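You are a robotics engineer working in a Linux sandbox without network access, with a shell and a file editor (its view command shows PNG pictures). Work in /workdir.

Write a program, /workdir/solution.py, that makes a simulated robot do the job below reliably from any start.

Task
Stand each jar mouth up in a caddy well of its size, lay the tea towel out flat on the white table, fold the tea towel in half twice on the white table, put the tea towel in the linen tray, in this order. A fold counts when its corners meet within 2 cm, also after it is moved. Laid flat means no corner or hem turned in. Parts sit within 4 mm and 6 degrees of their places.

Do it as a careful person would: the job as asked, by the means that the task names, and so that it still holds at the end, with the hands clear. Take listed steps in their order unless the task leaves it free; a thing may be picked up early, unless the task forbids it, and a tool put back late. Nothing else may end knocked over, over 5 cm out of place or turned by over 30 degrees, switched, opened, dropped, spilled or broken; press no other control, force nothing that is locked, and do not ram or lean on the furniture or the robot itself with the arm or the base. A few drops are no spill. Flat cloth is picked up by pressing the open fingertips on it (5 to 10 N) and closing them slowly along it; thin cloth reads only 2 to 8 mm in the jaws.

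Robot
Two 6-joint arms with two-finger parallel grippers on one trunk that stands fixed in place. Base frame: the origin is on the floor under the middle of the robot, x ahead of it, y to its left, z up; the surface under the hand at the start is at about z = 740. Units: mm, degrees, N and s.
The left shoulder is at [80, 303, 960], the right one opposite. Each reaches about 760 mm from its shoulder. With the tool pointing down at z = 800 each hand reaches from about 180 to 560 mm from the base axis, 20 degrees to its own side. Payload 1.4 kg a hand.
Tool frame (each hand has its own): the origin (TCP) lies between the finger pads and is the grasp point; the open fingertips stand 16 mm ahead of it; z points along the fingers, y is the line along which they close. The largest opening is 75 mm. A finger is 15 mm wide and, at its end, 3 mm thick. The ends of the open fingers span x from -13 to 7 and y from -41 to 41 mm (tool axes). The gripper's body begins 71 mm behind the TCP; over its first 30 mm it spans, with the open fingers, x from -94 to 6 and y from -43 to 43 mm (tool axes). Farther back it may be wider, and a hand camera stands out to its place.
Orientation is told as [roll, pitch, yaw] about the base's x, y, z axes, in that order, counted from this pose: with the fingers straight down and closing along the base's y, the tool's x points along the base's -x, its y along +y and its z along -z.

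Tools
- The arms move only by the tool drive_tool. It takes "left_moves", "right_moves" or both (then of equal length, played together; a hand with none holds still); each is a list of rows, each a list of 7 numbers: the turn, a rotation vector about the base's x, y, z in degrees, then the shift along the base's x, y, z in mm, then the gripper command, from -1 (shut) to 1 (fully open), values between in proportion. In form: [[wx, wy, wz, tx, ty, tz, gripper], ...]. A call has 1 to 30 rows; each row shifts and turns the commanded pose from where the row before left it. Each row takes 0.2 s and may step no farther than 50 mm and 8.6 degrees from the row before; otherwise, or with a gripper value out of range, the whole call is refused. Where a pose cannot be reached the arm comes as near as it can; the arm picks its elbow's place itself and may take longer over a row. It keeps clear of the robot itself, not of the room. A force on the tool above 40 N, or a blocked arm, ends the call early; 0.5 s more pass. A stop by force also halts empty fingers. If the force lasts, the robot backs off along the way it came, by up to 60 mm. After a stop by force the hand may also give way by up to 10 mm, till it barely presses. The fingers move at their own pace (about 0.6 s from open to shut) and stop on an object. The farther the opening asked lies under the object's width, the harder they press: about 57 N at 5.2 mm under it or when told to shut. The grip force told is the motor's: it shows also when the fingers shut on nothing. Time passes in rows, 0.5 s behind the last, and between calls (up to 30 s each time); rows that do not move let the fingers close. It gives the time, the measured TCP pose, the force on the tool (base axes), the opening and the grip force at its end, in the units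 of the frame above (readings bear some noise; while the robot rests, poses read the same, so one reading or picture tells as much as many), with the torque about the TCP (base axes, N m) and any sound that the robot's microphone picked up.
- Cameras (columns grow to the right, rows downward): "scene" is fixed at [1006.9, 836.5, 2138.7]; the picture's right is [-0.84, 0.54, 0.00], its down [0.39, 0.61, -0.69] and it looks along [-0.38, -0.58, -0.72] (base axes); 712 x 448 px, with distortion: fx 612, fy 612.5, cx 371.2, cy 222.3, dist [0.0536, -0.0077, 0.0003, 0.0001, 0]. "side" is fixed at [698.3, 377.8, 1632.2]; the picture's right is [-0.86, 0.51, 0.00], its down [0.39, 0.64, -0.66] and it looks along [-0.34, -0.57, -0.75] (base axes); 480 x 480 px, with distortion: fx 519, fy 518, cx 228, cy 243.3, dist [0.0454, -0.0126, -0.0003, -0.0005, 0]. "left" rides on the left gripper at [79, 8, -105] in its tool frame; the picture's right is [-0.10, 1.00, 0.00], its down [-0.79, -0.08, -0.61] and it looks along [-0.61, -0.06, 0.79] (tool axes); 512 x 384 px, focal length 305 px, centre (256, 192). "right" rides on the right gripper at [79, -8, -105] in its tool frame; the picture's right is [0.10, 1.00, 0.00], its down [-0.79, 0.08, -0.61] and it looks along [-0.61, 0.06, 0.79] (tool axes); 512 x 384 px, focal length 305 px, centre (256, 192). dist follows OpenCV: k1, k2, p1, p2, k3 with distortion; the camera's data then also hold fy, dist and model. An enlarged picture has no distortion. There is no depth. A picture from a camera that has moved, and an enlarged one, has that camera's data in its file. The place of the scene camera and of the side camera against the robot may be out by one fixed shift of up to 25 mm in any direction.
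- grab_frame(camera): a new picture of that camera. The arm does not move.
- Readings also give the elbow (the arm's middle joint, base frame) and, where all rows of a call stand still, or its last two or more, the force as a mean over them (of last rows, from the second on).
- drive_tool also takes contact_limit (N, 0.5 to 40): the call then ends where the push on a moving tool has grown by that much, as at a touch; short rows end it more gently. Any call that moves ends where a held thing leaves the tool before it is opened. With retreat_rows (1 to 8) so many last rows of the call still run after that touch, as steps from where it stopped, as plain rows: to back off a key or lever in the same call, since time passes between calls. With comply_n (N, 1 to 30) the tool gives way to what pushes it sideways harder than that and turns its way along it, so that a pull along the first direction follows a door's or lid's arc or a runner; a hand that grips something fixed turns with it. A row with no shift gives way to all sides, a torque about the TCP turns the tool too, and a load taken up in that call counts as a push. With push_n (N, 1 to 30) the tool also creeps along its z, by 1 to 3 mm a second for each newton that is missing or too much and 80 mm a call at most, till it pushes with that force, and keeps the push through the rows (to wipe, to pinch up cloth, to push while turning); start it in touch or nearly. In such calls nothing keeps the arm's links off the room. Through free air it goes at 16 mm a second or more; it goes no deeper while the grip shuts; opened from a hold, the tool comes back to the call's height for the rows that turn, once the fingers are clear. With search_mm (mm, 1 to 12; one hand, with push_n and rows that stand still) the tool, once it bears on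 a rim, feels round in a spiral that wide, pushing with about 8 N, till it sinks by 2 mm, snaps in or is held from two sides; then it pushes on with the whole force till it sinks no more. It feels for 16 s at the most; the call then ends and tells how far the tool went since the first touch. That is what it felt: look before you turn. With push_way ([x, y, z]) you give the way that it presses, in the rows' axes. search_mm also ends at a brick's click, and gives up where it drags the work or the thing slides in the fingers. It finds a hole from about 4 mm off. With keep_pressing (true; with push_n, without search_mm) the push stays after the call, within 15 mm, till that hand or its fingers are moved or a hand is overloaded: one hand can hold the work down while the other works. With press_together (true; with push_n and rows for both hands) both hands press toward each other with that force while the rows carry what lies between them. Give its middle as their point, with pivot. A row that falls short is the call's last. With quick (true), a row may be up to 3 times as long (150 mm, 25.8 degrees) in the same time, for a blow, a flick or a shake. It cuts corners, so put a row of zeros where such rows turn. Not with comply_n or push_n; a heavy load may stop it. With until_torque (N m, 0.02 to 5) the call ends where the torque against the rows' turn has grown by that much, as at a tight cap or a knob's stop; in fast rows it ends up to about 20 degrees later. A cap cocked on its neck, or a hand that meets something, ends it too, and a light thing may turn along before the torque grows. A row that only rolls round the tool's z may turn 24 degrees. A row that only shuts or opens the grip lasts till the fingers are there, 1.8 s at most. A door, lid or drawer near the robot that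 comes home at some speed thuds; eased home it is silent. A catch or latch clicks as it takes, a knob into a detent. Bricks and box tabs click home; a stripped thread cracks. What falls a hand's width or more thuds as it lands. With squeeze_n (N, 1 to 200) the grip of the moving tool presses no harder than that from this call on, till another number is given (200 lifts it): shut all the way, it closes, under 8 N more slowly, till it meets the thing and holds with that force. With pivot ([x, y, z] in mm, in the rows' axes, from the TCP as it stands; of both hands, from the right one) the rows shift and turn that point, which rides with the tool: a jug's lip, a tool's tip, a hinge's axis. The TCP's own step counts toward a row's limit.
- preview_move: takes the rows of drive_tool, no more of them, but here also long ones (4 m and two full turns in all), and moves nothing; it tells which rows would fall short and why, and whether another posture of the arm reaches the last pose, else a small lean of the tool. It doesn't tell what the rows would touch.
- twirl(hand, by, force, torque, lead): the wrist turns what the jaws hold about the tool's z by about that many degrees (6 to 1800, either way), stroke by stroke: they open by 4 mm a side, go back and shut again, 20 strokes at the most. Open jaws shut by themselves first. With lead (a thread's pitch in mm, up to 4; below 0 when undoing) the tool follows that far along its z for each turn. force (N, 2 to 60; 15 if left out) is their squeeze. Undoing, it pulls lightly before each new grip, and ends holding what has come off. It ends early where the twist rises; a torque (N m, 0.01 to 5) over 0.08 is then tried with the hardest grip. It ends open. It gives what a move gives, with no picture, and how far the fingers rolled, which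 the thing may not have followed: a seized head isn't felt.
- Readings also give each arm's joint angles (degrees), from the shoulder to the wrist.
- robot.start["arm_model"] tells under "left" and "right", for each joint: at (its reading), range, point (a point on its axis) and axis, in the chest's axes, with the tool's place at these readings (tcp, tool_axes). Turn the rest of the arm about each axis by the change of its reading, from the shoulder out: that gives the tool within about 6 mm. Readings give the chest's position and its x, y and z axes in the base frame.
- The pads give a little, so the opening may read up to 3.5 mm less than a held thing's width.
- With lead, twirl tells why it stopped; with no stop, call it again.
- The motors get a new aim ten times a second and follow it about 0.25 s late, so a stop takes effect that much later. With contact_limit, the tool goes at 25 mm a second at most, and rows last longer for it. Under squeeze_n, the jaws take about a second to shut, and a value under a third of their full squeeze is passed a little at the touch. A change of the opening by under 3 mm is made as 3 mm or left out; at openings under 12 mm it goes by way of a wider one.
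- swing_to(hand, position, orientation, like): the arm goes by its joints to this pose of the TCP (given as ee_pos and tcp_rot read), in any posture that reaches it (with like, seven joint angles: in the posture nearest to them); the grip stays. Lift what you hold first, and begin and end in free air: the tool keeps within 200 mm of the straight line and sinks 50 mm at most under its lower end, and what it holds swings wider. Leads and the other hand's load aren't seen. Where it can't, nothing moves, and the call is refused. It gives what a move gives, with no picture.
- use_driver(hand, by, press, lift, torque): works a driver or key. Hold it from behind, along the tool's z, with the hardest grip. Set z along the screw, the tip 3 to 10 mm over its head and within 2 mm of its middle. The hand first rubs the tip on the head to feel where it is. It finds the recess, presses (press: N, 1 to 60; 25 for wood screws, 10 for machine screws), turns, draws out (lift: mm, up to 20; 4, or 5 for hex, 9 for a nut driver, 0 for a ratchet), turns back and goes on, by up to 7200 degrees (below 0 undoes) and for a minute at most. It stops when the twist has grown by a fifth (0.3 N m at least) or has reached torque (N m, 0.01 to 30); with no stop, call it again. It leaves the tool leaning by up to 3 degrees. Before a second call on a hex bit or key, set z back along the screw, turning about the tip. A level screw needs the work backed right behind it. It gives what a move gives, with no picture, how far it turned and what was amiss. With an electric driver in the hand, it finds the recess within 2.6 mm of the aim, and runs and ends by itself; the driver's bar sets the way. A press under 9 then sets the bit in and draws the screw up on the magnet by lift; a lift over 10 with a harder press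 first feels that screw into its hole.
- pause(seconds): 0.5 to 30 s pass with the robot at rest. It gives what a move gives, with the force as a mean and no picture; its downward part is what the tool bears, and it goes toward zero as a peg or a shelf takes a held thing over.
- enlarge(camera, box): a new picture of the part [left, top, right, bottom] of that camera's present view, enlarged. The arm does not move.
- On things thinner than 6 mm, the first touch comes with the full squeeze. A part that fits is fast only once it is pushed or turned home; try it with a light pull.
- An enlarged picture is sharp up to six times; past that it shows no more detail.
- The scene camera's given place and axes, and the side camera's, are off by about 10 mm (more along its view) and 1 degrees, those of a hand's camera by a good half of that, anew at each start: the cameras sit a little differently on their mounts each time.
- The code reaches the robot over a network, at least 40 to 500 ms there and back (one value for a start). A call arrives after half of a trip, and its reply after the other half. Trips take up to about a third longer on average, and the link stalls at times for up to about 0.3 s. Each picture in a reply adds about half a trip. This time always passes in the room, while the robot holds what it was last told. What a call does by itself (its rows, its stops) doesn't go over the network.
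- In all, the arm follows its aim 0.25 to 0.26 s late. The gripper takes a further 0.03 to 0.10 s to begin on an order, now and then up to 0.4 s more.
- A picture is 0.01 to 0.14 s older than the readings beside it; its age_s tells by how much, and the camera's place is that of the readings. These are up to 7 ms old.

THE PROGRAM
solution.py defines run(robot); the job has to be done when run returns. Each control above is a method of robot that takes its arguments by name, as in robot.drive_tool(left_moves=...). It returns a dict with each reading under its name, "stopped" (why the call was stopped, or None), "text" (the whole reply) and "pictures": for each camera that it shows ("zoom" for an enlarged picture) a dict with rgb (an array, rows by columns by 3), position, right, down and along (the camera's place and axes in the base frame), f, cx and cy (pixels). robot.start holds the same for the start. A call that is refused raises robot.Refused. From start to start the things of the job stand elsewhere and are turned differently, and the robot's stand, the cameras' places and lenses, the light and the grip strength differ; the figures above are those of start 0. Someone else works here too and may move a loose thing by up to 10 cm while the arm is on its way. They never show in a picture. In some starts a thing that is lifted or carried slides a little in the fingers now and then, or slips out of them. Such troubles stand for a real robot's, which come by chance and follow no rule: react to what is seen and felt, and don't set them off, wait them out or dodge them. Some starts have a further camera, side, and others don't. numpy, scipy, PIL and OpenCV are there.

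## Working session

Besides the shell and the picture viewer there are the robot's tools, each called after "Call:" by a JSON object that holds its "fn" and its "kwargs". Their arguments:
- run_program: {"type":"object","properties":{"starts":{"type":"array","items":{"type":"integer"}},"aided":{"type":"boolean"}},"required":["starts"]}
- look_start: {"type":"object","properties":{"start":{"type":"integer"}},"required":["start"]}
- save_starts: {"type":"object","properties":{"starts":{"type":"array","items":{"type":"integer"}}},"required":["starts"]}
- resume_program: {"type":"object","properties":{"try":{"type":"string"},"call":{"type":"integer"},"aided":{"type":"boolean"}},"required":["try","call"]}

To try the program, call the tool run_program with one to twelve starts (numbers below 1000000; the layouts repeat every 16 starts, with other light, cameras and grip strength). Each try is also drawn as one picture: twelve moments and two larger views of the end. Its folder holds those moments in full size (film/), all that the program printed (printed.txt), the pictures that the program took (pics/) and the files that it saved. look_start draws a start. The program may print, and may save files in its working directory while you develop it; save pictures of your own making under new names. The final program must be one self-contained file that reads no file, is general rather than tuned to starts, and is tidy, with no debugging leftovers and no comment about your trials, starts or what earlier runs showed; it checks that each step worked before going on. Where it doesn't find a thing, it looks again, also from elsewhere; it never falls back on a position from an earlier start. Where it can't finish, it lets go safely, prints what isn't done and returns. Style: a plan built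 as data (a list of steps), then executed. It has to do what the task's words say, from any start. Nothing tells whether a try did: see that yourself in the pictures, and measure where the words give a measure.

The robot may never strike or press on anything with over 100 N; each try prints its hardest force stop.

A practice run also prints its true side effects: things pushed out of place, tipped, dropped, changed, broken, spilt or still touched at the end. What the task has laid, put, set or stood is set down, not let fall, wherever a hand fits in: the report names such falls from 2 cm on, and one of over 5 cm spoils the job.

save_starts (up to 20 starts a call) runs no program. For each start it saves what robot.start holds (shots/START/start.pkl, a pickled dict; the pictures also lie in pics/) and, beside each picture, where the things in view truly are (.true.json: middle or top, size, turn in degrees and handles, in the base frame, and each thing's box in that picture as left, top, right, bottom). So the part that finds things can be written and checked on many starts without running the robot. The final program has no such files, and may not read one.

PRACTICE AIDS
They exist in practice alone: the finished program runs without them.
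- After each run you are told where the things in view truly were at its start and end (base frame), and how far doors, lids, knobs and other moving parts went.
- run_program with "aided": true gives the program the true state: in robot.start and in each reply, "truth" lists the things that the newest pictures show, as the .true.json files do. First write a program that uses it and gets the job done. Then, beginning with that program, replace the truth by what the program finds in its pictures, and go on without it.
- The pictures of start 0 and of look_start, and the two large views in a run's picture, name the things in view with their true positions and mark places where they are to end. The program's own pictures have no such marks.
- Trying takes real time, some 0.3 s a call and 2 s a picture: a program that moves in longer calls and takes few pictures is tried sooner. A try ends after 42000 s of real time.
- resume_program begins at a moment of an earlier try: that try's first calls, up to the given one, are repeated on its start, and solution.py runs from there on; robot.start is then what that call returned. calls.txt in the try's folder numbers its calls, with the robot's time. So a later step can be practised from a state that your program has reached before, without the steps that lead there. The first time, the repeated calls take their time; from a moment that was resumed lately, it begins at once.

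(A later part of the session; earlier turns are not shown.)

```bash
cd /workdir; cat > dev/t77.py <<'E'
"""chain of corner distances around fold 1 and slides"""
import sys,re,glob,ast,numpy as np
def G(c):
    c=np.array(c,float); d=np.linalg.norm(c[:,None]-c,axis=-1); return [int(round(d[i,j])) for i,j in ((0,1),(3,2),(0,3),(1,2),(0,2),(1,3))]
for d in sorted(glob.glob('/workdir/runs/%s_start*'%sys.argv[1])):
    L=open(d+'/out.txt').read().split('\n'); last=None
    for i,l in enumerate(L):
        if 'see_towel' in l: last=re.search(r"'true', (\[.*?\])",l) or re.search(r"true (\[.*?\])",l)
        if 'HAUL Haul MIDDLE' in l or ('HAUL Slide' in l and last and ast.literal_eval(last.group(1))[0]>300):
            o=[]
            for m in L[i+1:i+40]:
                k=re.search(r'(pinch|carry|done).*?(\[\[-?\d+, -?\d+, -?\d+\], \[-?\d+, -?\d+, -?\d+\], \[-?\d+, -?\d+, -?\d+\], \[-?\d+, -?\d+, -?\d+\]\])',m)
                if k: o.append('%s %s'%(k.group(1),G(ast.literal_eval(k.group(2)))))
                if ' done ' in m or 'TROUBLE' in m: break
            print(d[-7:],'SL' if 'Slide' in l else 'F1',last and last.group(1),*o,re.search(r'turn-?\d+',l).group(0))
E
python3 dev/t77.py 076; cat dev/pick.py | head -20; python3 dev/pick.py 4 076 33:t231,t265 37:t450,t482 36:t274,t304 38:t373,t407 39:t547,t583 34:t227,t261
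```

```text
start33 F1 [385, 383, 308, 312, 492, 496] pinch [321, 333, 310, 315, 458, 447] carry [24, 19, 310, 301, 325, 286] done [24, 18, 310, 300, 324, 286] turn-1
start34 F1 [390, 388, 312, 313, 501, 498] pinch [354, 356, 316, 315, 478, 472] carry [11, 9, 316, 315, 318, 313] done [11, 9, 315, 315, 317, 313] turn-3
start36 SL [378, 394, 313, 305, 494, 495] done [383, 389, 314, 305, 489, 500] turn88
start36 F1 [382, 389, 314, 305, 489, 499] pinch [349, 352, 317, 306, 472, 466] carry [16, 23, 315, 312, 303, 323] done [16, 23, 315, 312, 302, 323] turn3
start36 F1 [392, 347, 287, 302, 501, 441] pinch [353, 323, 293, 308, 476, 426] carry [8, 35, 298, 307, 313, 292] done [9, 35, 298, 307, 313, 292] turn2
start37 SL [379, 381, 313, 314, 501, 484] done [348, 366, 234, 312, 481, 411] turn-75
start37 F1 [370, 355, 299, 306, 493, 450] pinch [346, 284, 301, 310, 456, 419] carry [24, 30, 302, 309, 330, 282] done [24, 30, 302, 309, 330, 282] turn-3
start38 F1 [380, 382, 303, 312, 496, 483] pinch [350, 309, 312, 312, 459, 449] carry [10, 16, 313, 311, 321, 304] done [9, 16, 311, 310, 318, 303] turn1
start39 F1 [389, 382, 307, 313, 502, 487] pinch [333, 348, 315, 314, 472, 454] carry [26, 23, 304, 313, 302, 313] done [25, 23, 303, 311, 300, 312] turn3
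start40 SL [387, 372, 297, 307, 501, 469] done [383, 373, 298, 302, 490, 474] turn76
start40 F1 [386, 369, 301, 308, 491, 479] pinch [327, 335, 305, 310, 458, 445] carry [90, 21, 305, 259, 316, 245] done [90, 21, 305, 259, 316, 245] turn0
start47 SL [388, 375, 313, 305, 497, 485] done [369, 375, 311, 242, 490, 432] turn-69
start47 F1 [380, 384, 304, 308, 499, 480] pinch [346, 347, 313, 308, 476, 455] carry [39, 31, 314, 308, 317, 309] done [38, 31, 314, 308, 317, 309] turn-1
start47 F1 [385, 350, 312, 304, 491, 468] pinch [346, 319, 312, 311, 471, 439] carry [10, 18, 306, 306, 311, 300] done [10, 18, 305, 306, 310, 300] turn0
# pick.py COLS RUN start:tag,tag ...
import sys,os,cv2,numpy as np
cols=int(sys.argv[1]); run=sys.argv[2]; ims=[]; H=min(449,1560//cols)
for a in sys.argv[3:]:
    s,tags=a.split(':')
    for t in tags.split(','):
        im=cv2.imread(f'/workdir/runs/{run}_start{s}/t{t}.png'); cv2.putText(im,f's{s}',(60,16),0,.6,(0,0,200),2); ims.append(cv2.resize(im,(H,H),interpolation=cv2.INTER_AREA))
ims+=[0*ims[0]]*(-len(ims)%cols); cv2.imwrite('/workdir/view/a.png',np.vstack([np.hstack(ims[i:i+cols]) for i in range(0,len(ims),cols)]))[ WARN:0@0.011] global loadsave.cpp:275 findDecoder imread_('/workdir/runs/076_start33/tt231.png'): can't open/read file: check file path/integrity
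Traceback (most recent call last):
  File "/workdir/dev/pick.py", line 7, in <module>
    im=cv2.imread(f'/workdir/runs/{run}_start{s}/t{t}.png'); cv2.putText(im,f's{s}',(60,16),0,.6,(0,0,200),2); ims.append(cv2.resize(im,(H,H),interpolation=cv2.INTER_AREA))
                                                                                                                          ~~~~~~~~~~^^^^^^^^^^^^^^^^^^^^^^^^^^^^^^^^^^^^^^^
cv2.error: OpenCV(4.12.0) /io/opencv/modules/imgproc/src/resize.cpp:4208: error: (-215:Assertion failed) !ssize.empty() in function 'resize'
```

View /workdir/view/a.png

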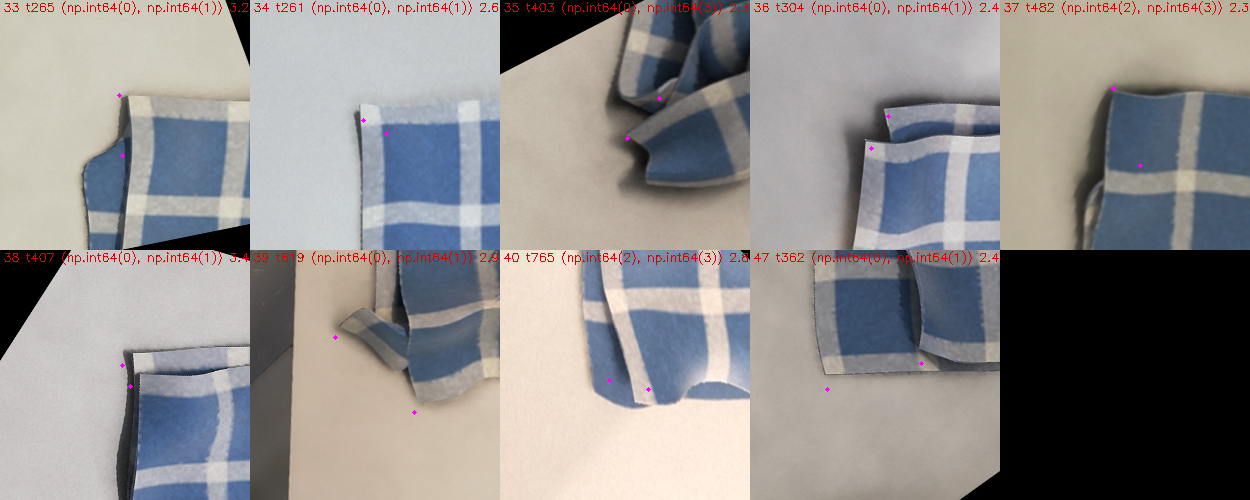

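```bash
cd /workdir; grep -m1 -A8 "HAUL Haul CORNER" runs/076_start34/out.txt | cut -c1-330; cat > dev/t78.py <<'E'
"""where held true corners land, relative to the commanded end of track (ahead, outward, z)"""
import sys,re,glob,ast,numpy as np
R=[]
C4=r'(\[\[-?\d+, -?\d+, -?\d+\], \[-?\d+, -?\d+, -?\d+\], \[-?\d+, -?\d+, -?\d+\], \[-?\d+, -?\d+, -?\d+\]\])'
for d in sorted(glob.glob('/workdir/runs/%s_start*'%sys.argv[1])):
    L=open(d+'/out.txt').read().split('\n'); prev=None
    for i,l in enumerate(L):
        if ' done [[' in l: prev=np.array(ast.literal_eval(re.search(C4,l).group(1)),float)
        if 'HAUL Haul '+sys.argv[2] in l and prev is not None:
            P=np.array([[int(x) for x in t] for t in re.findall(r'\[ *(-?\d+) +(-?\d+)\]',l)],float).reshape(-1,2,2)
            if len(P)<2: continue
            st={}
            for m in L[i+1:i+40]:
                k=re.search(r'(pinch|carry|done).*?'+C4,m)
                if k: st[k.group(1)]=np.array(ast.literal_eval(k.group(2)),float)
                if 'carry' in m: miss=np.array(ast.literal_eval(re.search(r'carry \((\[\[.*?\]\])',m).group(1)))
                if ' done ' in m or 'TROUBLE' in m: break
            if 'done' not in st: continue
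            ks=[np.linalg.norm(prev[:,:2]-p[0],axis=1).argmin() for p in P]; ds=[np.linalg.norm(prev[k,:2]-p[0]) for k,p in zip(ks,P)]
            if max(abs(np.array(ds)-37))>10 or (ks[0]-ks[1])%2==0: continue
            c=st['done']; mid=P[:,1].mean(0); ax=P[0,1]-P[1,1]; ax/=np.linalg.norm(ax); w=np.array([-ax[1],ax[0]]); w*=np.sign(w@(mid-c[:,:2].mean(0)))
            o=[]
            for j,k in enumerate(ks):
                out=ax*(1-2*j); v=c[k,:2]-mid; h=st['carry'][k,:2]-mid
                o.append((int(v@w),int(v@out),int(c[k,2]),'held',int(h@w),int(h@out),int(st['carry'][k,2])))
            far=[k for k in range(4) if k not in ks]
            print(d[-2:],ks,np.round(ds).astype(int),'hem %d'%np.linalg.norm(c[ks[0]]-c[ks[1]]),*o,'far',[(int((c[k,:2]-mid)@w),int((c[k,:2]-mid)@ax)) for k in far],re.search(r' c[\d.]+ ',l).group(0))
E
python3 dev/t78.py 076 CORNER
```

```text
[192 351s r506 c25] HAUL Haul CORNER c7.2 gap75 turn40 l [591 137]>[256 139] r [442 -39]>[ 256 -125]
[215 408s r628 c27] pinch ([[-4, -16, 9], [22, 15, 13]], [('l', 2.4, 13), ('r', 2.0, 22)], [[436, -39, 23], [538, -191, 29], [586, 4, 1], [598, 151, 11]], [184, 148, 250, 203, 158, 348])
[219 422s r675 c27] carry ([[4, -1, 2], [-1, 4, 0]], [('l', 2.4, 13), ('r', 2.0, 22)], [[251, -122, 43], [622, -126, 1], [612, 187, 1], [252, 140, 37]], [373, 364, 262, 313, 477, 457])
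[221 427s r679 c27] done [[232, -140, 5], [622, -126, 1], [612, 187, 1], [224, 172, 2]] [390, 388, 312, 313, 501, 498]  
[227 436s r688 c28] SAVED t227 after call 227
[233 436s r691 c28] see_towel ('t227', 'area 1.00 seen 1.00 rag 9', 'sides', array([309., 391., 308., 388.]), 'true', [390, 388, 312, 313, 501, 498], array([5., 1., 1., 2.]), 'err', array([6., 7., 2., 2.]), 0.98)
[233 436s r691 c28] SAVED step2 after call 233
[233 436s r691 c28] STEP fold the tea towel in half
[233 436s r701 c37] HAUL Haul MIDDLE c1.0 gap52 turn-3 r [ 427 -112]>[ 551 -139] l [412 160]>[551 155]
34 [np.int64(3), np.int64(0)] [40 42] hem 312 (32, 165, 2, 'held', 4, 133, 37) (24, 147, 5, 'held', 5, 129, 43) far [(-366, -133), (-356, 180)]  c7.2 
35 [np.int64(2), np.int64(3)] [35 46] hem 292 (14, 153, 10, 'held', -1, 131, 47) (-26, 137, 1, 'held', -19, 136, 6) far [(-264, -146), (-280, 151)]  c4.1 
35 [np.int64(0), np.int64(1)] [37 35] hem 270 (-9, 122, 1, 'held', -11, 127, 1) (29, 146, 13, 'held', -11, 124, 45) far [(-282, -148), (-247, 153)]  c7.3 
35 [np.int64(2), np.int64(3)] [34 36] hem 297 (9, 134, 27, 'held', 5, 131, 37) (38, 161, 1, 'held', 15, 136, 62) far [(-237, -183), (-283, 102)]  c4.1 
36 [np.int64(0), np.int64(1)] [37 32] hem 378 (21, 194, 10, 'held', 14, 171, 36) (22, 184, 3, 'held', 1, 163, 44) far [(-283, -195), (-292, 199)]  c3.9 
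36 [np.int64(0), np.int64(1)] [38 35] hem 349 (53, 185, 9, 'held', 46, 167, 48) (28, 164, 1, 'held', 31, 166, 18) far [(-196, -216), (-199, 174)]  c9.2 
36 [np.int64(2), np.int64(3)] [36 32] hem 354 (12, 177, 1, 'held', 6, 152, 32) (46, 176, 1, 'held', 2, 164, 18) far [(-217, -247), (-293, 122)]  c2.2 
37 [np.int64(2), np.int64(3)] [37 34] hem 378 (12, 185, 6, 'held', 8, 159, 33) (-1, 193, 1, 'held', -21, 161, 30) far [(-292, -200), (-300, 172)]  c2.2 
37 [np.int64(0), np.int64(1)] [37 36] hem 349 (27, 170, 12, 'held', 14, 166, 22) (26, 178, 1, 'held', 14, 166, 30) far [(-248, -193), (-233, 191)]  c10.2 
37 [np.int64(2), np.int64(3)] [41 33] hem 381 (11, 193, 2, 'held', 8, 164, 30) (20, 187, 1, 'held', 10, 167, 35) far [(-292, -205), (-302, 173)]  c2.3 
38 [np.int64(2), np.int64(1)] [40 45] hem 296 (33, 147, 4, 'held', 2, 127, 38) (-2, 147, 1, 'held', -3, 120, 33) far [(-346, -100), (-268, 199)]  c8.1 
38 [np.int64(0), np.int64(3)] [43 41] hem 304 (37, 142, 1, 'held', 20, 139, 26) (34, 162, 1, 'held', 10, 143, 24) far [(-343, 140), (-347, -172)]  c4.2 
39 [np.int64(0), np.int64(1)] [44 44] hem 288 (32, 146, 3, 'held', 17, 128, 39) (-22, 137, 1, 'held', -25, 138, 1) far [(-170, -156), (-209, 112)]  c7.1 
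39 [np.int64(1), np.int64(2)] [39 36] hem 301 (-6, 153, 7, 'held', -1, 137, 40) (24, 147, 13, 'held', -3, 133, 43) far [(-337, 149), (-335, -147)]  c8.4 
39 [np.int64(3), np.int64(2)] [32 33] hem 213 (26, 136, 13, 'held', -10, 124, 39) (26, 77, 4, 'held', 21, 92, 25) far [(-261, 147), (-257, -138)]  c7.1 
40 [np.int64(0), np.int64(1)] [45 40] hem 378 (23, 193, 1, 'held', 14, 167, 34) (20, 184, 11, 'held', 5, 169, 40) far [(-283, -197), (-254, 191)]  c4.3 
40 [np.int64(0), np.int64(1)] [45 36] hem 378 (21, 191, 2, 'held', 11, 168, 29) (19, 187, 16, 'held', -7, 169, 46) far [(-290, -193), (-236, 174)]  c4.6 
40 [np.int64(0), np.int64(1)] [46 38] hem 381 (15, 195, 3, 'held', 8, 169, 31) (24, 186, 16, 'held', -9, 168, 47) far [(-285, -204), (-274, 167)]  c4.0 
40 [np.int64(2), np.int64(3)] [29 43] hem 350 (16, 176, 4, 'held', 6, 164, 31) (-12, 172, 1, 'held', -11, 172, 12) far [(-301, -208), (-292, 177)]  c2.1 
40 [np.int64(0), np.int64(1)] [45 36] hem 383 (14, 198, 1, 'held', 13, 168, 27) (26, 184, 19, 'held', -1, 168, 52) far [(-279, -186), (-238, 179)]  c4.7 
40 [np.int64(2), np.int64(3)] [32 33] hem 372 (20, 182, 7, 'held', 12, 164, 47) (-1, 188, 1, 'held', -6, 163, 32) far [(-298, -204), (-286, 182)]  c2.0 
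40 [np.int64(1), np.int64(2)] [34 38] hem 301 (1, 160, 15, 'held', -28, 126, 53) (36, 139, 7, 'held', 4, 123, 37) far [(-388, 116), (-328, -174)]  c5.0 
40 [np.int64(1), np.int64(2)] [42 36] hem 291 (6, 142, 27, 'held', -22, 122, 41) (39, 147, 8, 'held', 5, 137, 35) far [(-374, 117), (-296, -107)]  c4.1 
40 [np.int64(1), np.int64(0)] [39 44] hem 303 (-22, 141, 11, 'held', -22, 121, 21) (24, 159, 1, 'held', 16, 132, 44) far [(-255, 207), (-270, -168)]  c4.2 
40 [np.int64(3), np.int64(2)] [46 36] hem 367 (10, 184, 2, 'held', -6, 160, 27) (22, 183, 2, 'held', 7, 161, 33) far [(-294, 197), (-260, -150)]  c4.0 
47 [np.int64(2), np.int64(3)] [35 37] hem 374 (22, 187, 1, 'held', 5, 165, 32) (3, 186, 4, 'held', 1, 168, 27) far [(-308, -182), (-282, 204)]  c2.8 
47 [np.int64(3), np.int64(0)] [36 42] hem 304 (28, 145, 6, 'held', 5, 130, 40) (27, 159, 4, 'held', 7, 140, 36) far [(-353, -147), (-356, 161)]  c6.1 
47 [np.int64(2), np.int64(1)] [40 40] hem 301 (15, 153, 7, 'held', 5, 124, 28) (1, 148, 13, 'held', -16, 122, 38) far [(-316, -106), (-260, 199)]  c10.5 
47 [np.int64(0), np.int64(3)] [36 39] hem 304 (-8, 145, 1, 'held', -5, 129, 26) (12, 159, 8, 'held', 4, 145, 29) far [(-327, 154), (-343, -152)]  c5.6 
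47 [np.int64(2), np.int64(1)] [39 29] hem 300 (15, 149, 9, 'held', -5, 134, 29) (13, 151, 10, 'held', -7, 132, 33) far [(-325, -167), (-338, 142)]  c10.5 
47 [np.int64(2), np.int64(1)] [39 37] hem 305 (21, 157, 1, 'held', 0, 132, 44) (15, 148, 10, 'held', -6, 132, 32) far [(-299, -155), (-310, 156)]  c10.5 
47 [np.int64(2), np.int64(1)] [40 30] hem 304 (17, 152, 10, 'held', -9, 133, 34) (22, 152, 12, 'held', -7, 132, 37) far [(-363, -158), (-333, 152)]  c10.5 
47 [np.int64(1), np.int64(0)] [45 44] hem 334 (-18, 174, 1, 'held', -22, 162, 12) (21, 158, 2, 'held', 13, 134, 36) far [(-290, 205), (-252, -147)]  c5.7 
47 [np.int64(3), np.int64(2)] [37 39] hem 338 (0, 158, 1, 'held', -3, 166, 10) (16, 179, 1, 'held', 3, 159, 35) far [(-303, 195), (-282, -174)]  c4.7 
47 [np.int64(1), np.int64(0)] [44 38] hem 364 (10, 184, 3, 'held', -9, 161, 33) (9, 180, 1, 'held', 7, 161, 29) far [(-282, 216), (-303, -156)]  c3.0 
47 [np.int64(1), np.int64(0)] [27 43] hem 351 (15, 165, 1, 'held', -7, 168, 26) (18, 185, 3, 'held', 9, 161, 34) far [(-256, 226), (-286, -152)]  c2.8 
```

```bash
cd /workdir
cat > dev/x_r.py <<'E'
PAT=Pinch(opening=0.1,lead=0,strictness=40,within=2.5,drop=0,force=2,firmness=30)
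class Pat(Haul):
    def run(self,towel):
        (arm,)=self.arms; pull=self.pulls[arm]; kind=pull.kind
        self.station.park(self.rig.other(arm)); self.hover([arm]); self.press([arm],kind.force)
        film(self.station,None,[arm.name+'!'],'down'); say(' down',(arm.tip-pull.track[0]).round(1))
        with suppress(Slip): self.rig.follow({arm:self.paths[arm][SUBSTEPS:-2*SUBSTEPS]},speed=.1,press=kind.force,rest=2,sliding=True)
        film(self.station,None,[arm.name+'!'],'in'); say(' in',(arm.tip-pull.track[-1]).round(1),*state(self.station))
        with suppress(Slip): self.rig.follow({arm:self.paths[arm][-2*SUBSTEPS:]},speed=.3,rest=2)
        film(self.station,None,[arm.name+'!'],'up'); say(' up',*state(self.station))
def pat(st,a,b,cant=0):
    a,b=at_height(a,TABLE_Z+0.),at_height(b,TABLE_Z+0.); d=unit(b-a); kind=replace(PAT,cant=cant*DEG)
    h=best_haul(st,[Option(reach_cost(st.room,arm,a),[Pull(arm,kind,np.array([a,b]),np.full(2,bearing(-d)),-12*d+6*UP)],Pat) for arm in st.arms])
    say('PAT',a.round(),b.round(),h and (h.arms[0].name,round(h.cost,1))); h.run(None)
def experiment(robot):
    st=take_over(robot,'/workdir/runs/076_start34/t343.pk'); v=variant(); robot.pause(seconds=.5)
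    X,Y=np.eye(3)[:2]; c=towel_truth(st,SPY); say(*state(st)); cant=(0,20)[v%2]
    low=c[:,0].min(); y=c[:,1].max()-16
    pat(st,np.array([low-16,y,0]),np.array([low+12,y,0]),cant)
    c=towel_truth(st,SPY); high=c[:,1].max(); x=c[:,0].min()+16
    pat(st,np.array([x,high+16,0]),np.array([x,high-9,0]),cant)
    st.park(); film(st,surroundings(c.mean(0),50),['scene','side'],'end'); say('END',*state(st))
E
echo 0 > /tmp/variant; python3 build.py x_r.py
```

```text
3313 lines
```

Call:
{"fn": "resume_program", "kwargs": {"try": "076_start34", "call": 343, "aided": true}}

```text
start 34: the program ran to its end; ended at 715 s after 25 calls; force stops 0; side effects: none; picture: runs/087_start34/film.png
truly, at the start (base frame, mm): jar caddy middle [389.0, 342.0, 757.0], turned 92.0 degrees; small washed jar middle [615.0, 170.0, 773.0], turned -111.0 degrees; small washed jar middle [284.0, 156.0, 773.0], turned 18.0 degrees; large washed jar middle [715.0, 222.0, 787.0], turned -6.0 degrees; large washed jar middle [373.0, 167.0, 787.0], turned 144.0 degrees; tea towel middle [504.0, -32.0, 761.0], its own corners [[509.0, 8.0, 741.0], [428.0, -138.0, 760.0], [465.0, -55.0, 798.0], [590.0, 75.0, 741.0]], 24% lying open; white table top [492.0, -35.0, 740.0], turned 90.0 degrees; tray top [392.0, -355.0, 744.0], turned -90.0 degrees; linen tray middle [392.0, -355.0, 752.0], turned -90.0 degrees
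truly, at the end (base frame, mm): jar caddy middle [386.0, 343.0, 757.0], turned 93.0 degrees; small washed jar middle [495.0, 348.0, 783.0], turned -92.0 degrees; small washed jar middle [434.0, 346.0, 783.0], turned 92.0 degrees; large washed jar middle [364.0, 342.0, 797.0], turned 41.0 degrees; large washed jar middle [285.0, 339.0, 797.0], turned 168.0 degrees; tea towel middle [502.0, 15.0, 745.0], its own corners [[478.0, 127.0, 749.0], [444.0, 118.0, 744.0], [459.0, 126.0, 741.0], [469.0, 126.0, 741.0]], 27% lying open; white table top [492.0, -35.0, 740.0], turned 90.0 degrees; tray top [392.0, -355.0, 744.0], turned -90.0 degrees; linen tray middle [392.0, -355.0, 752.0], turned -90.0 degrees
```

```bash
cd /workdir; cat dev/r2.sh; bash dev/r2.sh 1 | cut -c1-250
```

```text
#!/bin/bash
cd /workdir; date; L=$(ls -d runs/*/ | tail -${1:-2}); for d in $L; do echo $d; cat $d/out.txt | dev/c.sh | grep -v "see_towel\|END" | cut -d' ' -f3- | cut -c1-250; done
python3 - $L <<'G'
import sys,cv2,numpy as np
ims=[cv2.imread(d+'film1.png') for d in sys.argv[1:]]; cv2.imwrite('/workdir/view/a.png',np.vstack([i for i in ims if i is not None]))
G
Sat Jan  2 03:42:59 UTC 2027
runs/087_start34/
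VARIANT 0
[[476 133 11] [442 118 3] [455 133 2] [467 130 1]] [39 12 14 20 23 28]
PAT [426. 117. 740] [454. 117. 740] left np.float640.4
down [ 0.2 1.5 -3.8]
in [-7.6 -0.7 -4. ] [[480 131 21] [455 118 1] [461 133 1] [468 130 1]] [35 8 23 17 28 18]
up [[477 133 11] [443 120 4] [457 133 2] [467 130 1]] [37 10 14 19 22 26]
PAT [459. 149. 740] [459. 124. 740] left np.float640.4
down [-1.9 0.7 -4.4]
in [ 0.3 3.8 -4. ] [[477 123 11] [444 118 1] [456 126 2] [466 127 1]] [36 10 15 15 23 24]
up [[476 130 9] [442 120 4] [457 129 1] [467 129 1]] [36 10 12 17 21 26]
```

View /workdir/view/a.png

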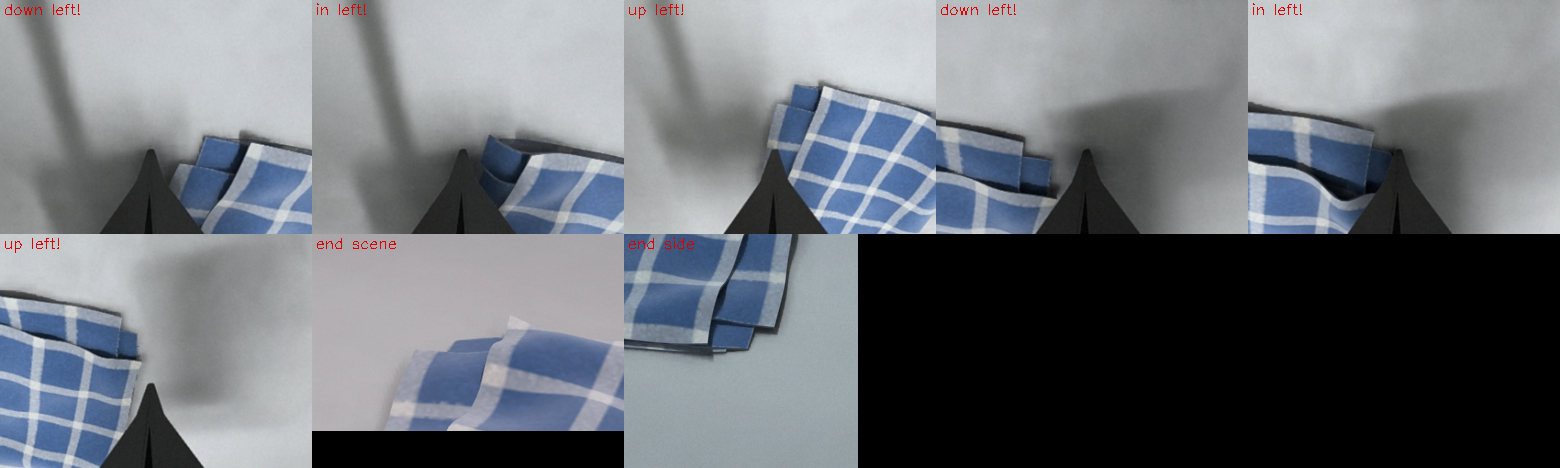

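```bash
cd /workdir; cat dev/t43.py | head -20; cat > dev/t79.py <<'E'
"""calls of the middle pinch: jaws asked, widths, forces, tips, truth side lengths"""
import sys,re,glob,pickle; sys.path.insert(0,'/workdir/dev')
from lg import *
for s in sys.argv[2:]:
    d='/workdir/runs/%s_start%s'%(sys.argv[1],s); L=open(d+'/out.txt').read().split('\n'); log=load(d[14:]) if 0 else pickle.load(open(d+'/log.pk','rb')) if 0 else None
    i=next(i for i,l in enumerate(L) if 'HAUL Haul MIDDLE' in l); j=next(j for j in range(i,len(L)) if ' pinch ' in L[j])
    a=int(next(L[k] for k in range(j,i,-1) if 'sight' in L[k])[1:].split()[0]); b=int(L[j][1:].split()[0]); log=load('%s_start%s'%(sys.argv[1],s)); print('==',s,a,b)
    last=None
    for n,e in enumerate(log):
        name,kw,r=e[:3]
        if not a<n<=b or name!='drive_tool': continue
        o=[]
        for h in ('left','right'):
            m=kw.get(h+'_moves'); o.append('%s %s w%.1f g%.0f z%.0f xy%s'%(h[0],'%d>%.0f'%(len(m),(m[-1][6]+1)*37.5) if m is not None else '-',r[h+'_width'],r[h+'_grip_force'],r[h+'_ee_pos'][2],np.round(r[h+'_ee_pos'][:2]).astype(int).tolist()))
        print(n,*o,(r['stopped'] or '')[:30])
E
python3 dev/t79.py 076 33 38 39 34 2>&1 | tail -50
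```

```text
import sys; from lg import *
import lg, numpy as np
run,a,b=sys.argv[1],int(sys.argv[2]),int(sys.argv[3])
for i,(n,k,r) in enumerate(lg.load(run,False)):
    if a<=i<=b and 'left_width' in r:
        g=[np.round(np.array(k[m])[:,6],2).tolist() for m in ('left_moves','right_moves') if m in k][:1]
        print(i,n,str(g)[:60],r['time'],r['left_width'],r['left_grip_force'],r['right_width'],r['right_grip_force'],r['stopped'] or '')
== 33 244 253
245 l 5>42 w42.4 g0 z777 xy[422, 135] r 5>42 w41.6 g0 z780 xy[426, -144] 
246 l 8>42 w42.4 g0 z756 xy[422, 135] r 8>42 w41.6 g0 z757 xy[426, -145] 
247 l 5>42 w42.4 g0 z778 xy[424, 133] r - w41.6 g0 z757 xy[426, -145] 
248 l 8>42 w42.4 g0 z756 xy[423, 133] r - w41.6 g0 z757 xy[426, -145] 
249 l 5>20 w21.1 g0 z756 xy[421, 133] r 5>20 w18.5 g2 z756 xy[426, -145] 
250 l 2>20 w18.5 g2 z756 xy[421, 133] r 2>20 w18.5 g1 z756 xy[427, -145] 
251 l 2>0 w2.1 g60 z756 xy[421, 133] r 2>0 w2.3 g60 z756 xy[428, -145] 
252 l 6>0 w2.1 g60 z766 xy[422, 132] r 6>0 w2.1 g60 z766 xy[426, -145] 
== 38 386 395
387 l 5>42 w41.9 g0 z780 xy[514, 142] r 5>42 w42.2 g0 z776 xy[500, -140] 
388 l 8>42 w41.9 g0 z759 xy[513, 141] r 8>42 w41.9 g0 z756 xy[499, -140] 
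389 l - w41.9 g0 z759 xy[513, 141] r 5>42 w42.2 g0 z776 xy[501, -135] 
390 l - w41.9 g0 z759 xy[513, 141] r 8>42 w41.9 g0 z756 xy[498, -136] 
391 l 5>20 w18.9 g1 z759 xy[513, 141] r 5>20 w19.2 g1 z756 xy[499, -136] 
392 l 2>20 w18.9 g2 z759 xy[513, 141] r 2>20 w19.2 g1 z756 xy[499, -136] 
393 l 2>0 w2.6 g15 z759 xy[513, 141] r 2>0 w1.9 g60 z756 xy[501, -136] 
394 l 6>0 w2.6 g15 z765 xy[512, 141] r 6>0 w1.9 g60 z765 xy[500, -134] 
== 39 560 571
561 l 5>42 w42.4 g0 z780 xy[503, 150] r 5>42 w42.0 g0 z777 xy[481, -129] 
562 l 8>42 w42.2 g0 z757 xy[502, 150] r 8>42 w42.0 g0 z756 xy[478, -128] 
563 l - w42.2 g0 z757 xy[502, 150] r 5>42 w42.0 g0 z778 xy[479, -126] 
564 l - w42.2 g0 z757 xy[502, 150] r 8>42 w42.0 g0 z756 xy[475, -126] 
565 l - w42.2 g0 z757 xy[502, 150] r 5>42 w42.0 g0 z779 xy[483, -129] 
566 l - w42.2 g0 z757 xy[502, 150] r 8>42 w42.0 g0 z756 xy[481, -125] 
567 l 5>20 w18.7 g2 z756 xy[502, 151] r 5>20 w19.1 g1 z756 xy[482, -125] 
568 l 2>20 w18.7 g2 z756 xy[502, 151] r 2>20 w19.1 g2 z756 xy[482, -125] 
569 l 2>0 w2.5 g14 z757 xy[502, 151] r 2>0 w2.5 g26 z756 xy[483, -124] 
570 l 6>0 w2.5 g14 z767 xy[502, 152] r 6>0 w2.5 g26 z767 xy[483, -122] 
== 34 240 249
241 l 5>42 w42.4 g0 z777 xy[411, 160] r 5>42 w42.4 g0 z774 xy[422, -121] 
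242 l 8>42 w42.4 g0 z758 xy[408, 163] r 8>42 w42.4 g0 z756 xy[422, -122] 
243 l 5>42 w42.4 g0 z782 xy[426, 158] r - w42.4 g0 z756 xy[422, -122] 
244 l 8>42 w41.2 g0 z758 xy[422, 160] r - w42.4 g0 z756 xy[422, -122] 
245 l 5>20 w19.6 g0 z758 xy[422, 161] r 5>20 w20.4 g0 z756 xy[422, -122] 
246 l 2>20 w19.6 g0 z758 xy[422, 161] r 2>20 w20.4 g0 z756 xy[422, -122] 
247 l 2>0 w2.4 g18 z757 xy[421, 162] r 2>0 w3.2 g8 z756 xy[423, -121] 
248 l 6>0 w2.4 g18 z771 xy[423, 162] r 6>0 w2.8 g7 z764 xy[423, -122] 
```

```bash
cd /workdir
cat > dev/t80.py <<'E'
import sys,pickle,time; sys.path.insert(0,'/workdir/dev')
from lg import *; from sol import *
S=pickle.load(open('/tmp/cs.pk','rb')); n=int(sys.argv[1]); ims=[]; seen={}
for s in [s for s in S if len(s['g'])==n]:
    seen[s['run']]=seen.get(s['run'],0)+1
    if seen[s['run']] not in eval(sys.argv[2]): continue
    c=s['true'][list(s['g'])]; v=s['view']; m=c.mean(0); m[2]=742
    G=Grid(m,45,.5); rgb=G.map(v,np.float32(v.rgb),741+n); ok=cv2.erode(np.uint8(G.shown(v,742)),disc(5))>0
    sh=np.log(rgb+12); band=blur(sh,1.)-blur(sh,3.); e=np.hypot(*np.gradient(band,axis=(0,1))).max(-1)*ok
    noise=np.percentile(e[ok],25); 
    a=np.uint8(np.clip(e/noise*20,0,255)); a=cv2.cvtColor(a,cv2.COLOR_GRAY2BGR); a[e>max(5*noise,.004)]=(0,200,255)
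    im=np.vstack([np.uint8(rgb[...,::-1]),a])[:,:172].copy(); cv2.putText(im,'%s %.4f %.1f'%(s['run'][5:],noise,v.scale(m)),(3,11),0,.4,(0,0,220),1); ims.append(im)
ims=ims[:18]; C=9; ims+=[0*ims[0]]*(-len(ims)%C); cv2.imwrite('/workdir/view/a.png',np.vstack([np.hstack(ims[i:i+C]) for i in range(0,len(ims),C)]))
E
python3 dev/t80.py 1 "(1,2)"
```

```text
(no output)
```

View /workdir/view/a.png

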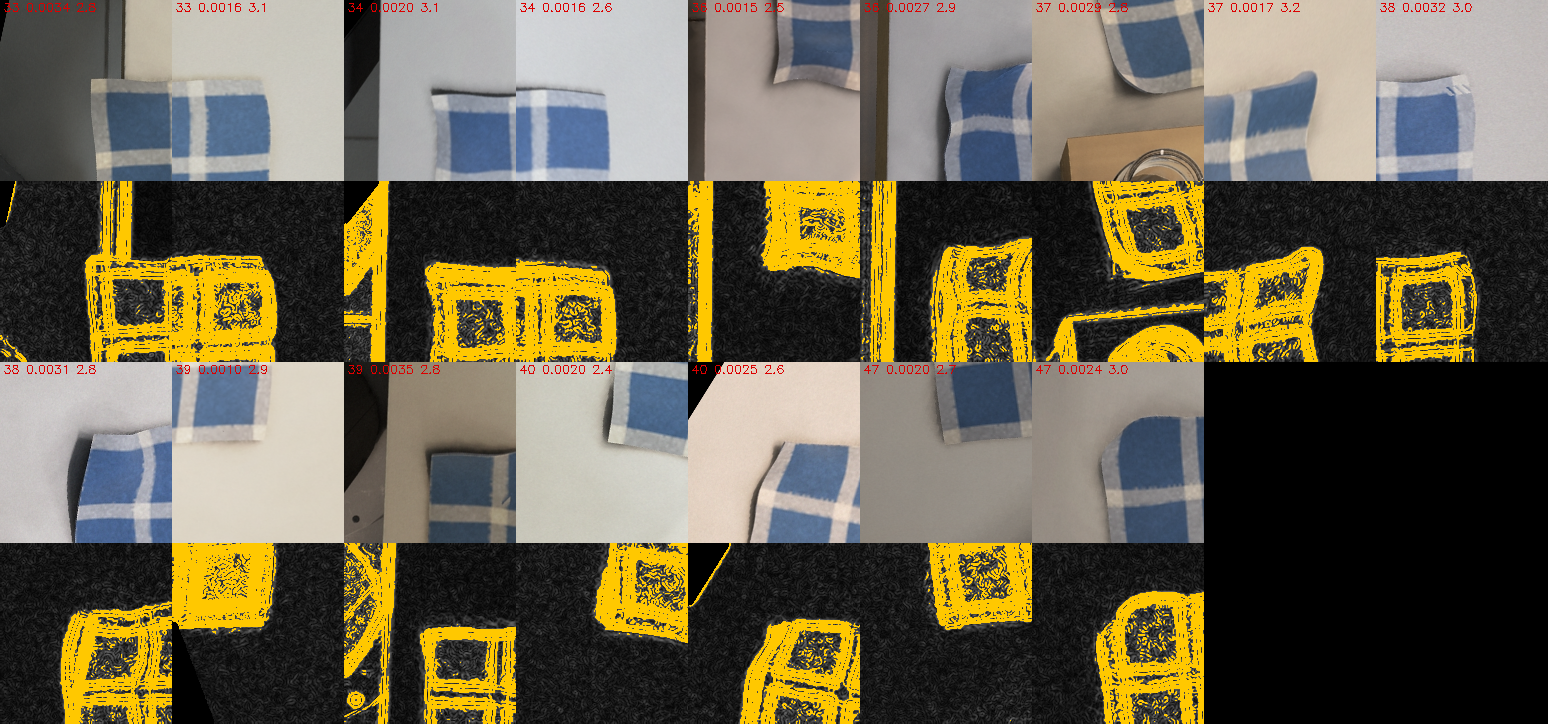

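```bash
cd /workdir; sed -n 1,75p src/40_find.py; grep -n "TRAY_\|TABLE_" src/00_head.py | head; grep -n "def locate_tray" -A14 src/55_survey.py; grep -n "def square_steps" -A6 src/*.py; sed -n 1,30p src/00_head.py
```

```text
# ---------------------------------------------------------------------------- finding rigid things

def find_round_holes(view):
    """Middles and radii of dark, wooden, round spots at the height of the caddy's top."""
    picture = blur(view.rgb, 0.8)
    red, warmth = picture[..., 0].copy(), (picture[..., 0] - picture[..., 2]) / (picture[..., 0] + 10)
    ring, holes = heading(np.arange(0, 2 * np.pi, 0.4)), []
    for level in range(40, 235, 10):
        contours, _ = cv2.findContours((red < level).astype(np.uint8), cv2.RETR_LIST, cv2.CHAIN_APPROX_NONE)
        for contour in contours:
            if not 24 <= len(contour) <= 900:
                continue
            outline = view.on_plane(contour[:, 0], CADDY_TOP)[:, :2]
            if not 30 < np.ptp(outline, axis=0).max() < 100:
                continue
            middle, (short, long), angle = cv2.fitEllipse(outline.astype(np.float32))
            if not (30 < short < 85 and long < 1.4 * short):
                continue
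            roughness = norm((outline - middle) @ turn_about(2, angle * DEG)[:2, :2] / [short, long]).std() * 2
            middle, radius = at_height(middle, CADDY_TOP), (short + long) / 4
            inner, outer = (view.project(middle + k * radius * ring) for k in (0.6, 1.22))
            if (roughness < 0.06 and np.median(sample(red, inner, 255)) < level
                    and np.median(sample(warmth, outer, 0)) > 0.2):
                holes.append((roughness, middle, radius))
    kept = []
    for _, middle, radius in sorted(holes, key=lambda hole: hole[0]):
        if all(norm(middle - other) > 25 for other, _ in kept):
            kept.append((middle, radius))
    return kept[:8]


def find_caddy(view):
    """The caddy's place as the view shows it, with the wells it was told by; or None."""
    holes, best = find_round_holes(view), None
    for first, last in itertools.permutations(range(len(holes)), 2):
        for i, j in ((0, 3), (0, 2), (1, 3)):
            step = (holes[last][0] - holes[first][0]) / (WELL_PLACES[j] - WELL_PLACES[i])
            scale, origin = norm(step), holes[first][0] - WELL_PLACES[i] * step
            wells, score = {}, -abs(np.log(scale))
            for well, (x, size) in enumerate(zip(WELL_PLACES, WELL_RADII)):
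                for middle, radius in holes:
                    misfit = norm(middle - origin - x * step) / 6 + abs(radius / scale - size) / 5
                    if misfit < 1.3:
                        wells[well], score = middle, score + 2 - misfit
            if 0.75 < scale < 1.33 and len(wells) >= 3 and (best is None or score > best[0]):
                best = (score, [origin[0], origin[1], bearing(step)], wells)
    return best and best[1:]


def align_to_wells(view, caddy, wells):
    """Shifts a view's pose till the caddy's wells lie where they were seen."""
    pixels = view.project(np.array(list(wells.values())))
    points = caddy.to_room(np.array([[WELL_PLACES[well], 0, CADDY_TOP] for well in wells]))
    solve_pose(view, points.repeat(2, 0), pixels.repeat(2, 0), np.tile(np.eye(2), (len(wells), 1)), 100)


class Grid:
    """A level square of cells, onto which pictures are mapped as if seen from above."""

    def __init__(self, middle, half, cell):
        self.cell, self.origin = cell, np.asarray(middle, float)[:2] - half
        steps = np.arange(0, 2 * half + cell / 2, cell)
        self.points = self.origin + np.stack(np.meshgrid(steps, steps), axis=-1)

    def map(self, view, image, z, outside=0.0):
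        return sample(image, view.project(at_height(self.points, z)), outside)

    def shown(self, view, z):
        """Which cells a view shows at height z."""
        return (self.map(view, view.unhidden(), z) > 0.9) & (view.depth(at_height(self.points, z)) > 50)

    def merge(self, views, z, feature):
        """The mean of a feature of the mapped pictures; steep views count most."""
        total = weight = 0.0
        for view in views:
22:TABLE_Z = 740.0
102:def locate_tray(station, views):
103-    room = station.room
104-    clarity, place = find_tray(views, room.table, room.caddy)
105-    if clarity < 0.3:
106-        raise Trouble("the linen tray is not in sight")
107-    room.tray = Landmark.tray(place)
108-
109-
110-def missing_kinds(room):
111-    loose, wanted = [jar.kind for jar in room.jars if jar.well is None], list(map(kind_for, room.free_wells))
112-    return [kind for kind in JAR_KINDS if loose.count(kind) < wanted.count(kind)]
113-
114-
115-def locate_jars(station, views, least_score=0.24):
116-    """Finds the jars that stand on the table; those in wells stay as they are known."""
src/42_jars_see.py:88:def square_steps(reach, step):
src/42_jars_see.py-89-    steps = np.arange(-round(reach / step), round(reach / step) + 1) * step
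src/42_jars_see.py-90-    return at_height(np.stack(np.meshgrid(steps, steps), axis=-1).reshape(-1, 2), 0.0)
src/42_jars_see.py-91-
src/42_jars_see.py-92-
src/42_jars_see.py-93-def fit_jar(views, kind, foot, known):
src/42_jars_see.py-94-    """The upright jar near `foot` that matches the views best, and how far it stands out."""
"""Stands the jars in their caddy, then spreads the tea towel, folds it twice and puts it in the tray.

Lengths are in mm and angles in radians, unless a name says degrees. A pose is a pair of a
position and a rotation matrix, in the robot's base frame.
"""
import itertools
from collections.abc import Callable
from contextlib import suppress
from dataclasses import dataclass, replace
from functools import cache, cached_property, partial

import cv2
import numpy as np
from scipy.interpolate import CubicHermiteSpline
from scipy.linalg import block_diag
from scipy.ndimage import gaussian_filter1d, median_filter
from scipy.spatial import KDTree
from scipy.spatial.transform import Rotation

cv2.setNumThreads(1)

TABLE_Z = 740.0
UP = np.array([0.0, 0.0, 1.0])
DEG = np.pi / 180


class Trouble(Exception):
    """A step did not work out; the message says how."""
```

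```bash
cd /workdir; cat > dev/stack.py <<'E'
def square(steps):
    return np.stack(np.meshgrid(steps, steps), axis=-1)


def locate(self, view, reach=15, half=48):
    own, inner = square(np.arange(-half - reach, half + reach + 1.0)) + self.spot, np.s_[reach:-reach, reach:-reach]
    check, (tint, shown) = self.check(own), self.tint(view, own[inner])
    if (shown * check[inner]).sum() < 500:
        return 0.0, np.zeros(3)
    match = np.nan_to_num(cv2.matchTemplate(check, tint, cv2.TM_CCOEFF_NORMED, mask=np.float32(shown)), posinf=0)
    return match.max(), (reach - np.array(np.unravel_index(match.argmax(), match.shape))[::-1]) @ self.hems
Patch.locate = locate


def along_threads(self, view):
    """The patch turned and sheared about its spot, so that its hems run as the stripes do there."""
    tint, shown = self.tint(view, square(np.arange(-26.0, 27)) + self.spot)
    down, right = np.gradient(blur(tint, 1.2))
    slopes = ((right + 1j * down) ** 2)[cv2.erode(np.uint8(shown), disc(4)) > 0]
    first, second = (np.angle(family[abs(np.angle(family)) < 55 * DEG].sum()) / 2 for family in (-slopes, slopes))
    hems = heading(np.array([first, second + np.pi / 2]))[:, :2] @ self.hems
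    return replace(self, corner=self.corner + self.spot @ (self.hems - hems), hems=hems)
Patch.along_threads = along_threads


def cloth_points(room, view, middle):
    """Where a close view shows cloth round a point: what is blue, and what lies within the sharp edges near that."""
    grid, z = Grid(middle, 65, 0.5), middle[2]
    shown, colours = grid.shown(view, z), grid.map(view, np.float32(view.rgb), z)
    blue, shade = blue_cells(grid, view, shown), np.log(colours + 12)
    plain = (cv2.erode(np.uint8(shown), disc(8)) > 0) & (room.table.outside(grid.points) < -6) & (abs(room.tray.outside(grid.points)) > 9)
    sharpness = np.hypot(*np.gradient(blur(shade, 1) - blur(shade, 3), axis=(0, 1))).max(axis=-1)
    edges = plain & (sharpness > max(5 * np.percentile(sharpness[plain], 25), 0.004))
    edged = cv2.morphologyEx(edges & cv2.dilate(blue, disc(30)) | blue, cv2.MORPH_CLOSE, disc(10))
    lit = colours[..., 2] > 0.75 * np.median(colours[blue > 0, 2])
    cloth = cv2.morphologyEx(cv2.erode(edged, disc(3)) & lit | blue, cv2.MORPH_OPEN, disc(3))
    return at_height(grid.points[cloth > 0], z)


class Corner:
    def __init__(self, room, view, patch):
        self.view, self.patch = view, patch
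        self.own = (cloth_points(room, view, patch.corner + 15 * patch.hems.sum(axis=0)) - patch.corner) @ patch.hems.T
        depths = self.own @ heading(np.arange(25, 66, 10) * DEG)[:, :2].T
        self.tips = self.own[depths.argmin(axis=0)]
        self.bluntness = (depths < depths.min(axis=0) + 8).sum(axis=0).max() / 64 - 4
        self.edge = self.tips.min(axis=0)

    def top(self, lag):
        top = replace(self.patch, corner=self.patch.corner + (self.edge + lag) @ self.patch.hems)
        for spot, reach in ((30 + lag, 6 + lag), (28, 6)):
            top = replace(top, spot=(spot, spot)).along_threads(self.view)
            match, shift = top.locate(self.view, reach, 26)
            top = replace(top, corner=top.corner + shift)
        return match, top
E
cat > dev/t74.py <<'E'
import sys,pickle,time; sys.path.insert(0,'/workdir/dev')
from lg import *; from sol import *
exec(open('/workdir/dev/stack.py').read())
S=pickle.load(open('/tmp/cs.pk','rb')); n=int(sys.argv[1]); ims=[]
def frame(s):
    c=s['true']; g=list(s['g']); m=c[g].mean(0); v=s['view']; z=m[2]=740+2.*len(g)
    G=Grid(m,70,1.); sh=np.log(G.map(v,blur(v.rgb,1),z)+12); t=sh[...,2]-sh[...,0]; ok=G.shown(v,z); lo,hi=np.percentile(t[ok],[15,92]); cloth=ok&(t>lo+.5*(hi-lo))
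    d=thread_directions(G.map(v,blur(v.rgb,1),z))[cv2.erode(cv2.morphologyEx(np.uint8(cloth),cv2.MORPH_CLOSE,disc(7)),disc(2))>0].sum(); a=np.angle(d)/4
    inw=unit(at_height(G.points[cloth].mean(0),z)-m); ways=sorted(heading(a+np.arange(4)*np.pi/2),key=lambda w:-w@inw)[:2]
    H=np.array(ways); own=(at_height(G.points[cloth],z)-m)@H.T
    if len(g)<=2:
        far=[k for k in range(4) if k not in g]; lat=unit(c[far].mean(0)-m) if len(g)==2 else unit(c[3-g[0]]-m); ways.sort(key=lambda w:abs(w@lat))
    H=np.array(ways); own=(at_height(G.points[cloth],z)-m)@H.T
    return m+(np.percentile(own,1.5,axis=0)-4)@H,H
TYPE={0:(1,1),1:(0,1),2:(0,0),3:(1,0)}; rooms={}
for s in [s for s in S if len(s['g'])==n][int(sys.argv[2]):][:int(sys.argv[3])]:
    if s['run'] not in rooms: rooms[s['run']]=pickle.load(open('/workdir/runs/076_%s/step1.pk'%s['run'],'rb'))[0].room
    p,H=frame(s); v=s['view']; c=s['true'][list(s['g'])]; t0=time.time(); top=s['g'][c[:,2].argmax()]
    pale=(1-2*np.array(TYPE[top]))@H
    K=Corner(rooms[s['run']],v,Patch(p,H,pale)); Z={1:1.3,2:1.9,4:3}[n]; N=int(101*Z)
    match,T=K.top(0 if n==1 else 14)
    rgb=sample(v.rgb,v.project(p+square(np.arange(N)/Z-30)@H),0); im=np.ascontiguousarray(rgb[...,::-1]); P=lambda o:tuple(((np.array(o)+30)*Z).round().astype(int).tolist())
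    M=np.zeros((N,N),np.uint8); q=((K.own+30)*Z).round().astype(int).clip(0,N-1); M[q[:,1],q[:,0]]=1; M=cv2.morphologyEx(M,cv2.MORPH_CLOSE,disc(2))
    cs,_=cv2.findContours(M,cv2.RETR_EXTERNAL,cv2.CHAIN_APPROX_NONE); cv2.drawContours(im,cs,-1,(0,255,255),1)
    for h in T.hems: cv2.line(im,P((T.corner-p)@H.T),P((T.corner+25*h-p)@H.T),(0,0,255),1)
    cv2.circle(im,P(K.edge),3,(0,160,0),1)
    cv2.putText(im,'%s %s c%d'%(s['run'][5:],s['tag'],top),(3,11),0,.4,(0,0,220),1)
    o=''
    if n==1:
        ms=[Corner.top(K,0)[0] for K.patch in [replace(K.patch,pale=np.array(w)@H) for w in ((1,1),(1,-1),(-1,1),(-1,-1))]]; o='%.2f'%sorted(ms)[-2 if max(ms)==match else -1]
    cv2.putText(im,'%.2f %s b%.0f'%(match,o,K.bluntness),(3,N-4),0,.45,(0,0,255),1); ims.append(im)
C={1:12,2:8,4:5}[n]; ims+=[0*ims[0]]*(-len(ims)%C); cv2.imwrite('/workdir/view/a.png',np.vstack([np.hstack(ims[i:i+C]) for i in range(0,len(ims),C)]))
E
time python3 dev/t74.py 1 0 72
```

```text
real	0m12.080s
user	0m8.996s
sys	0m2.368s
```

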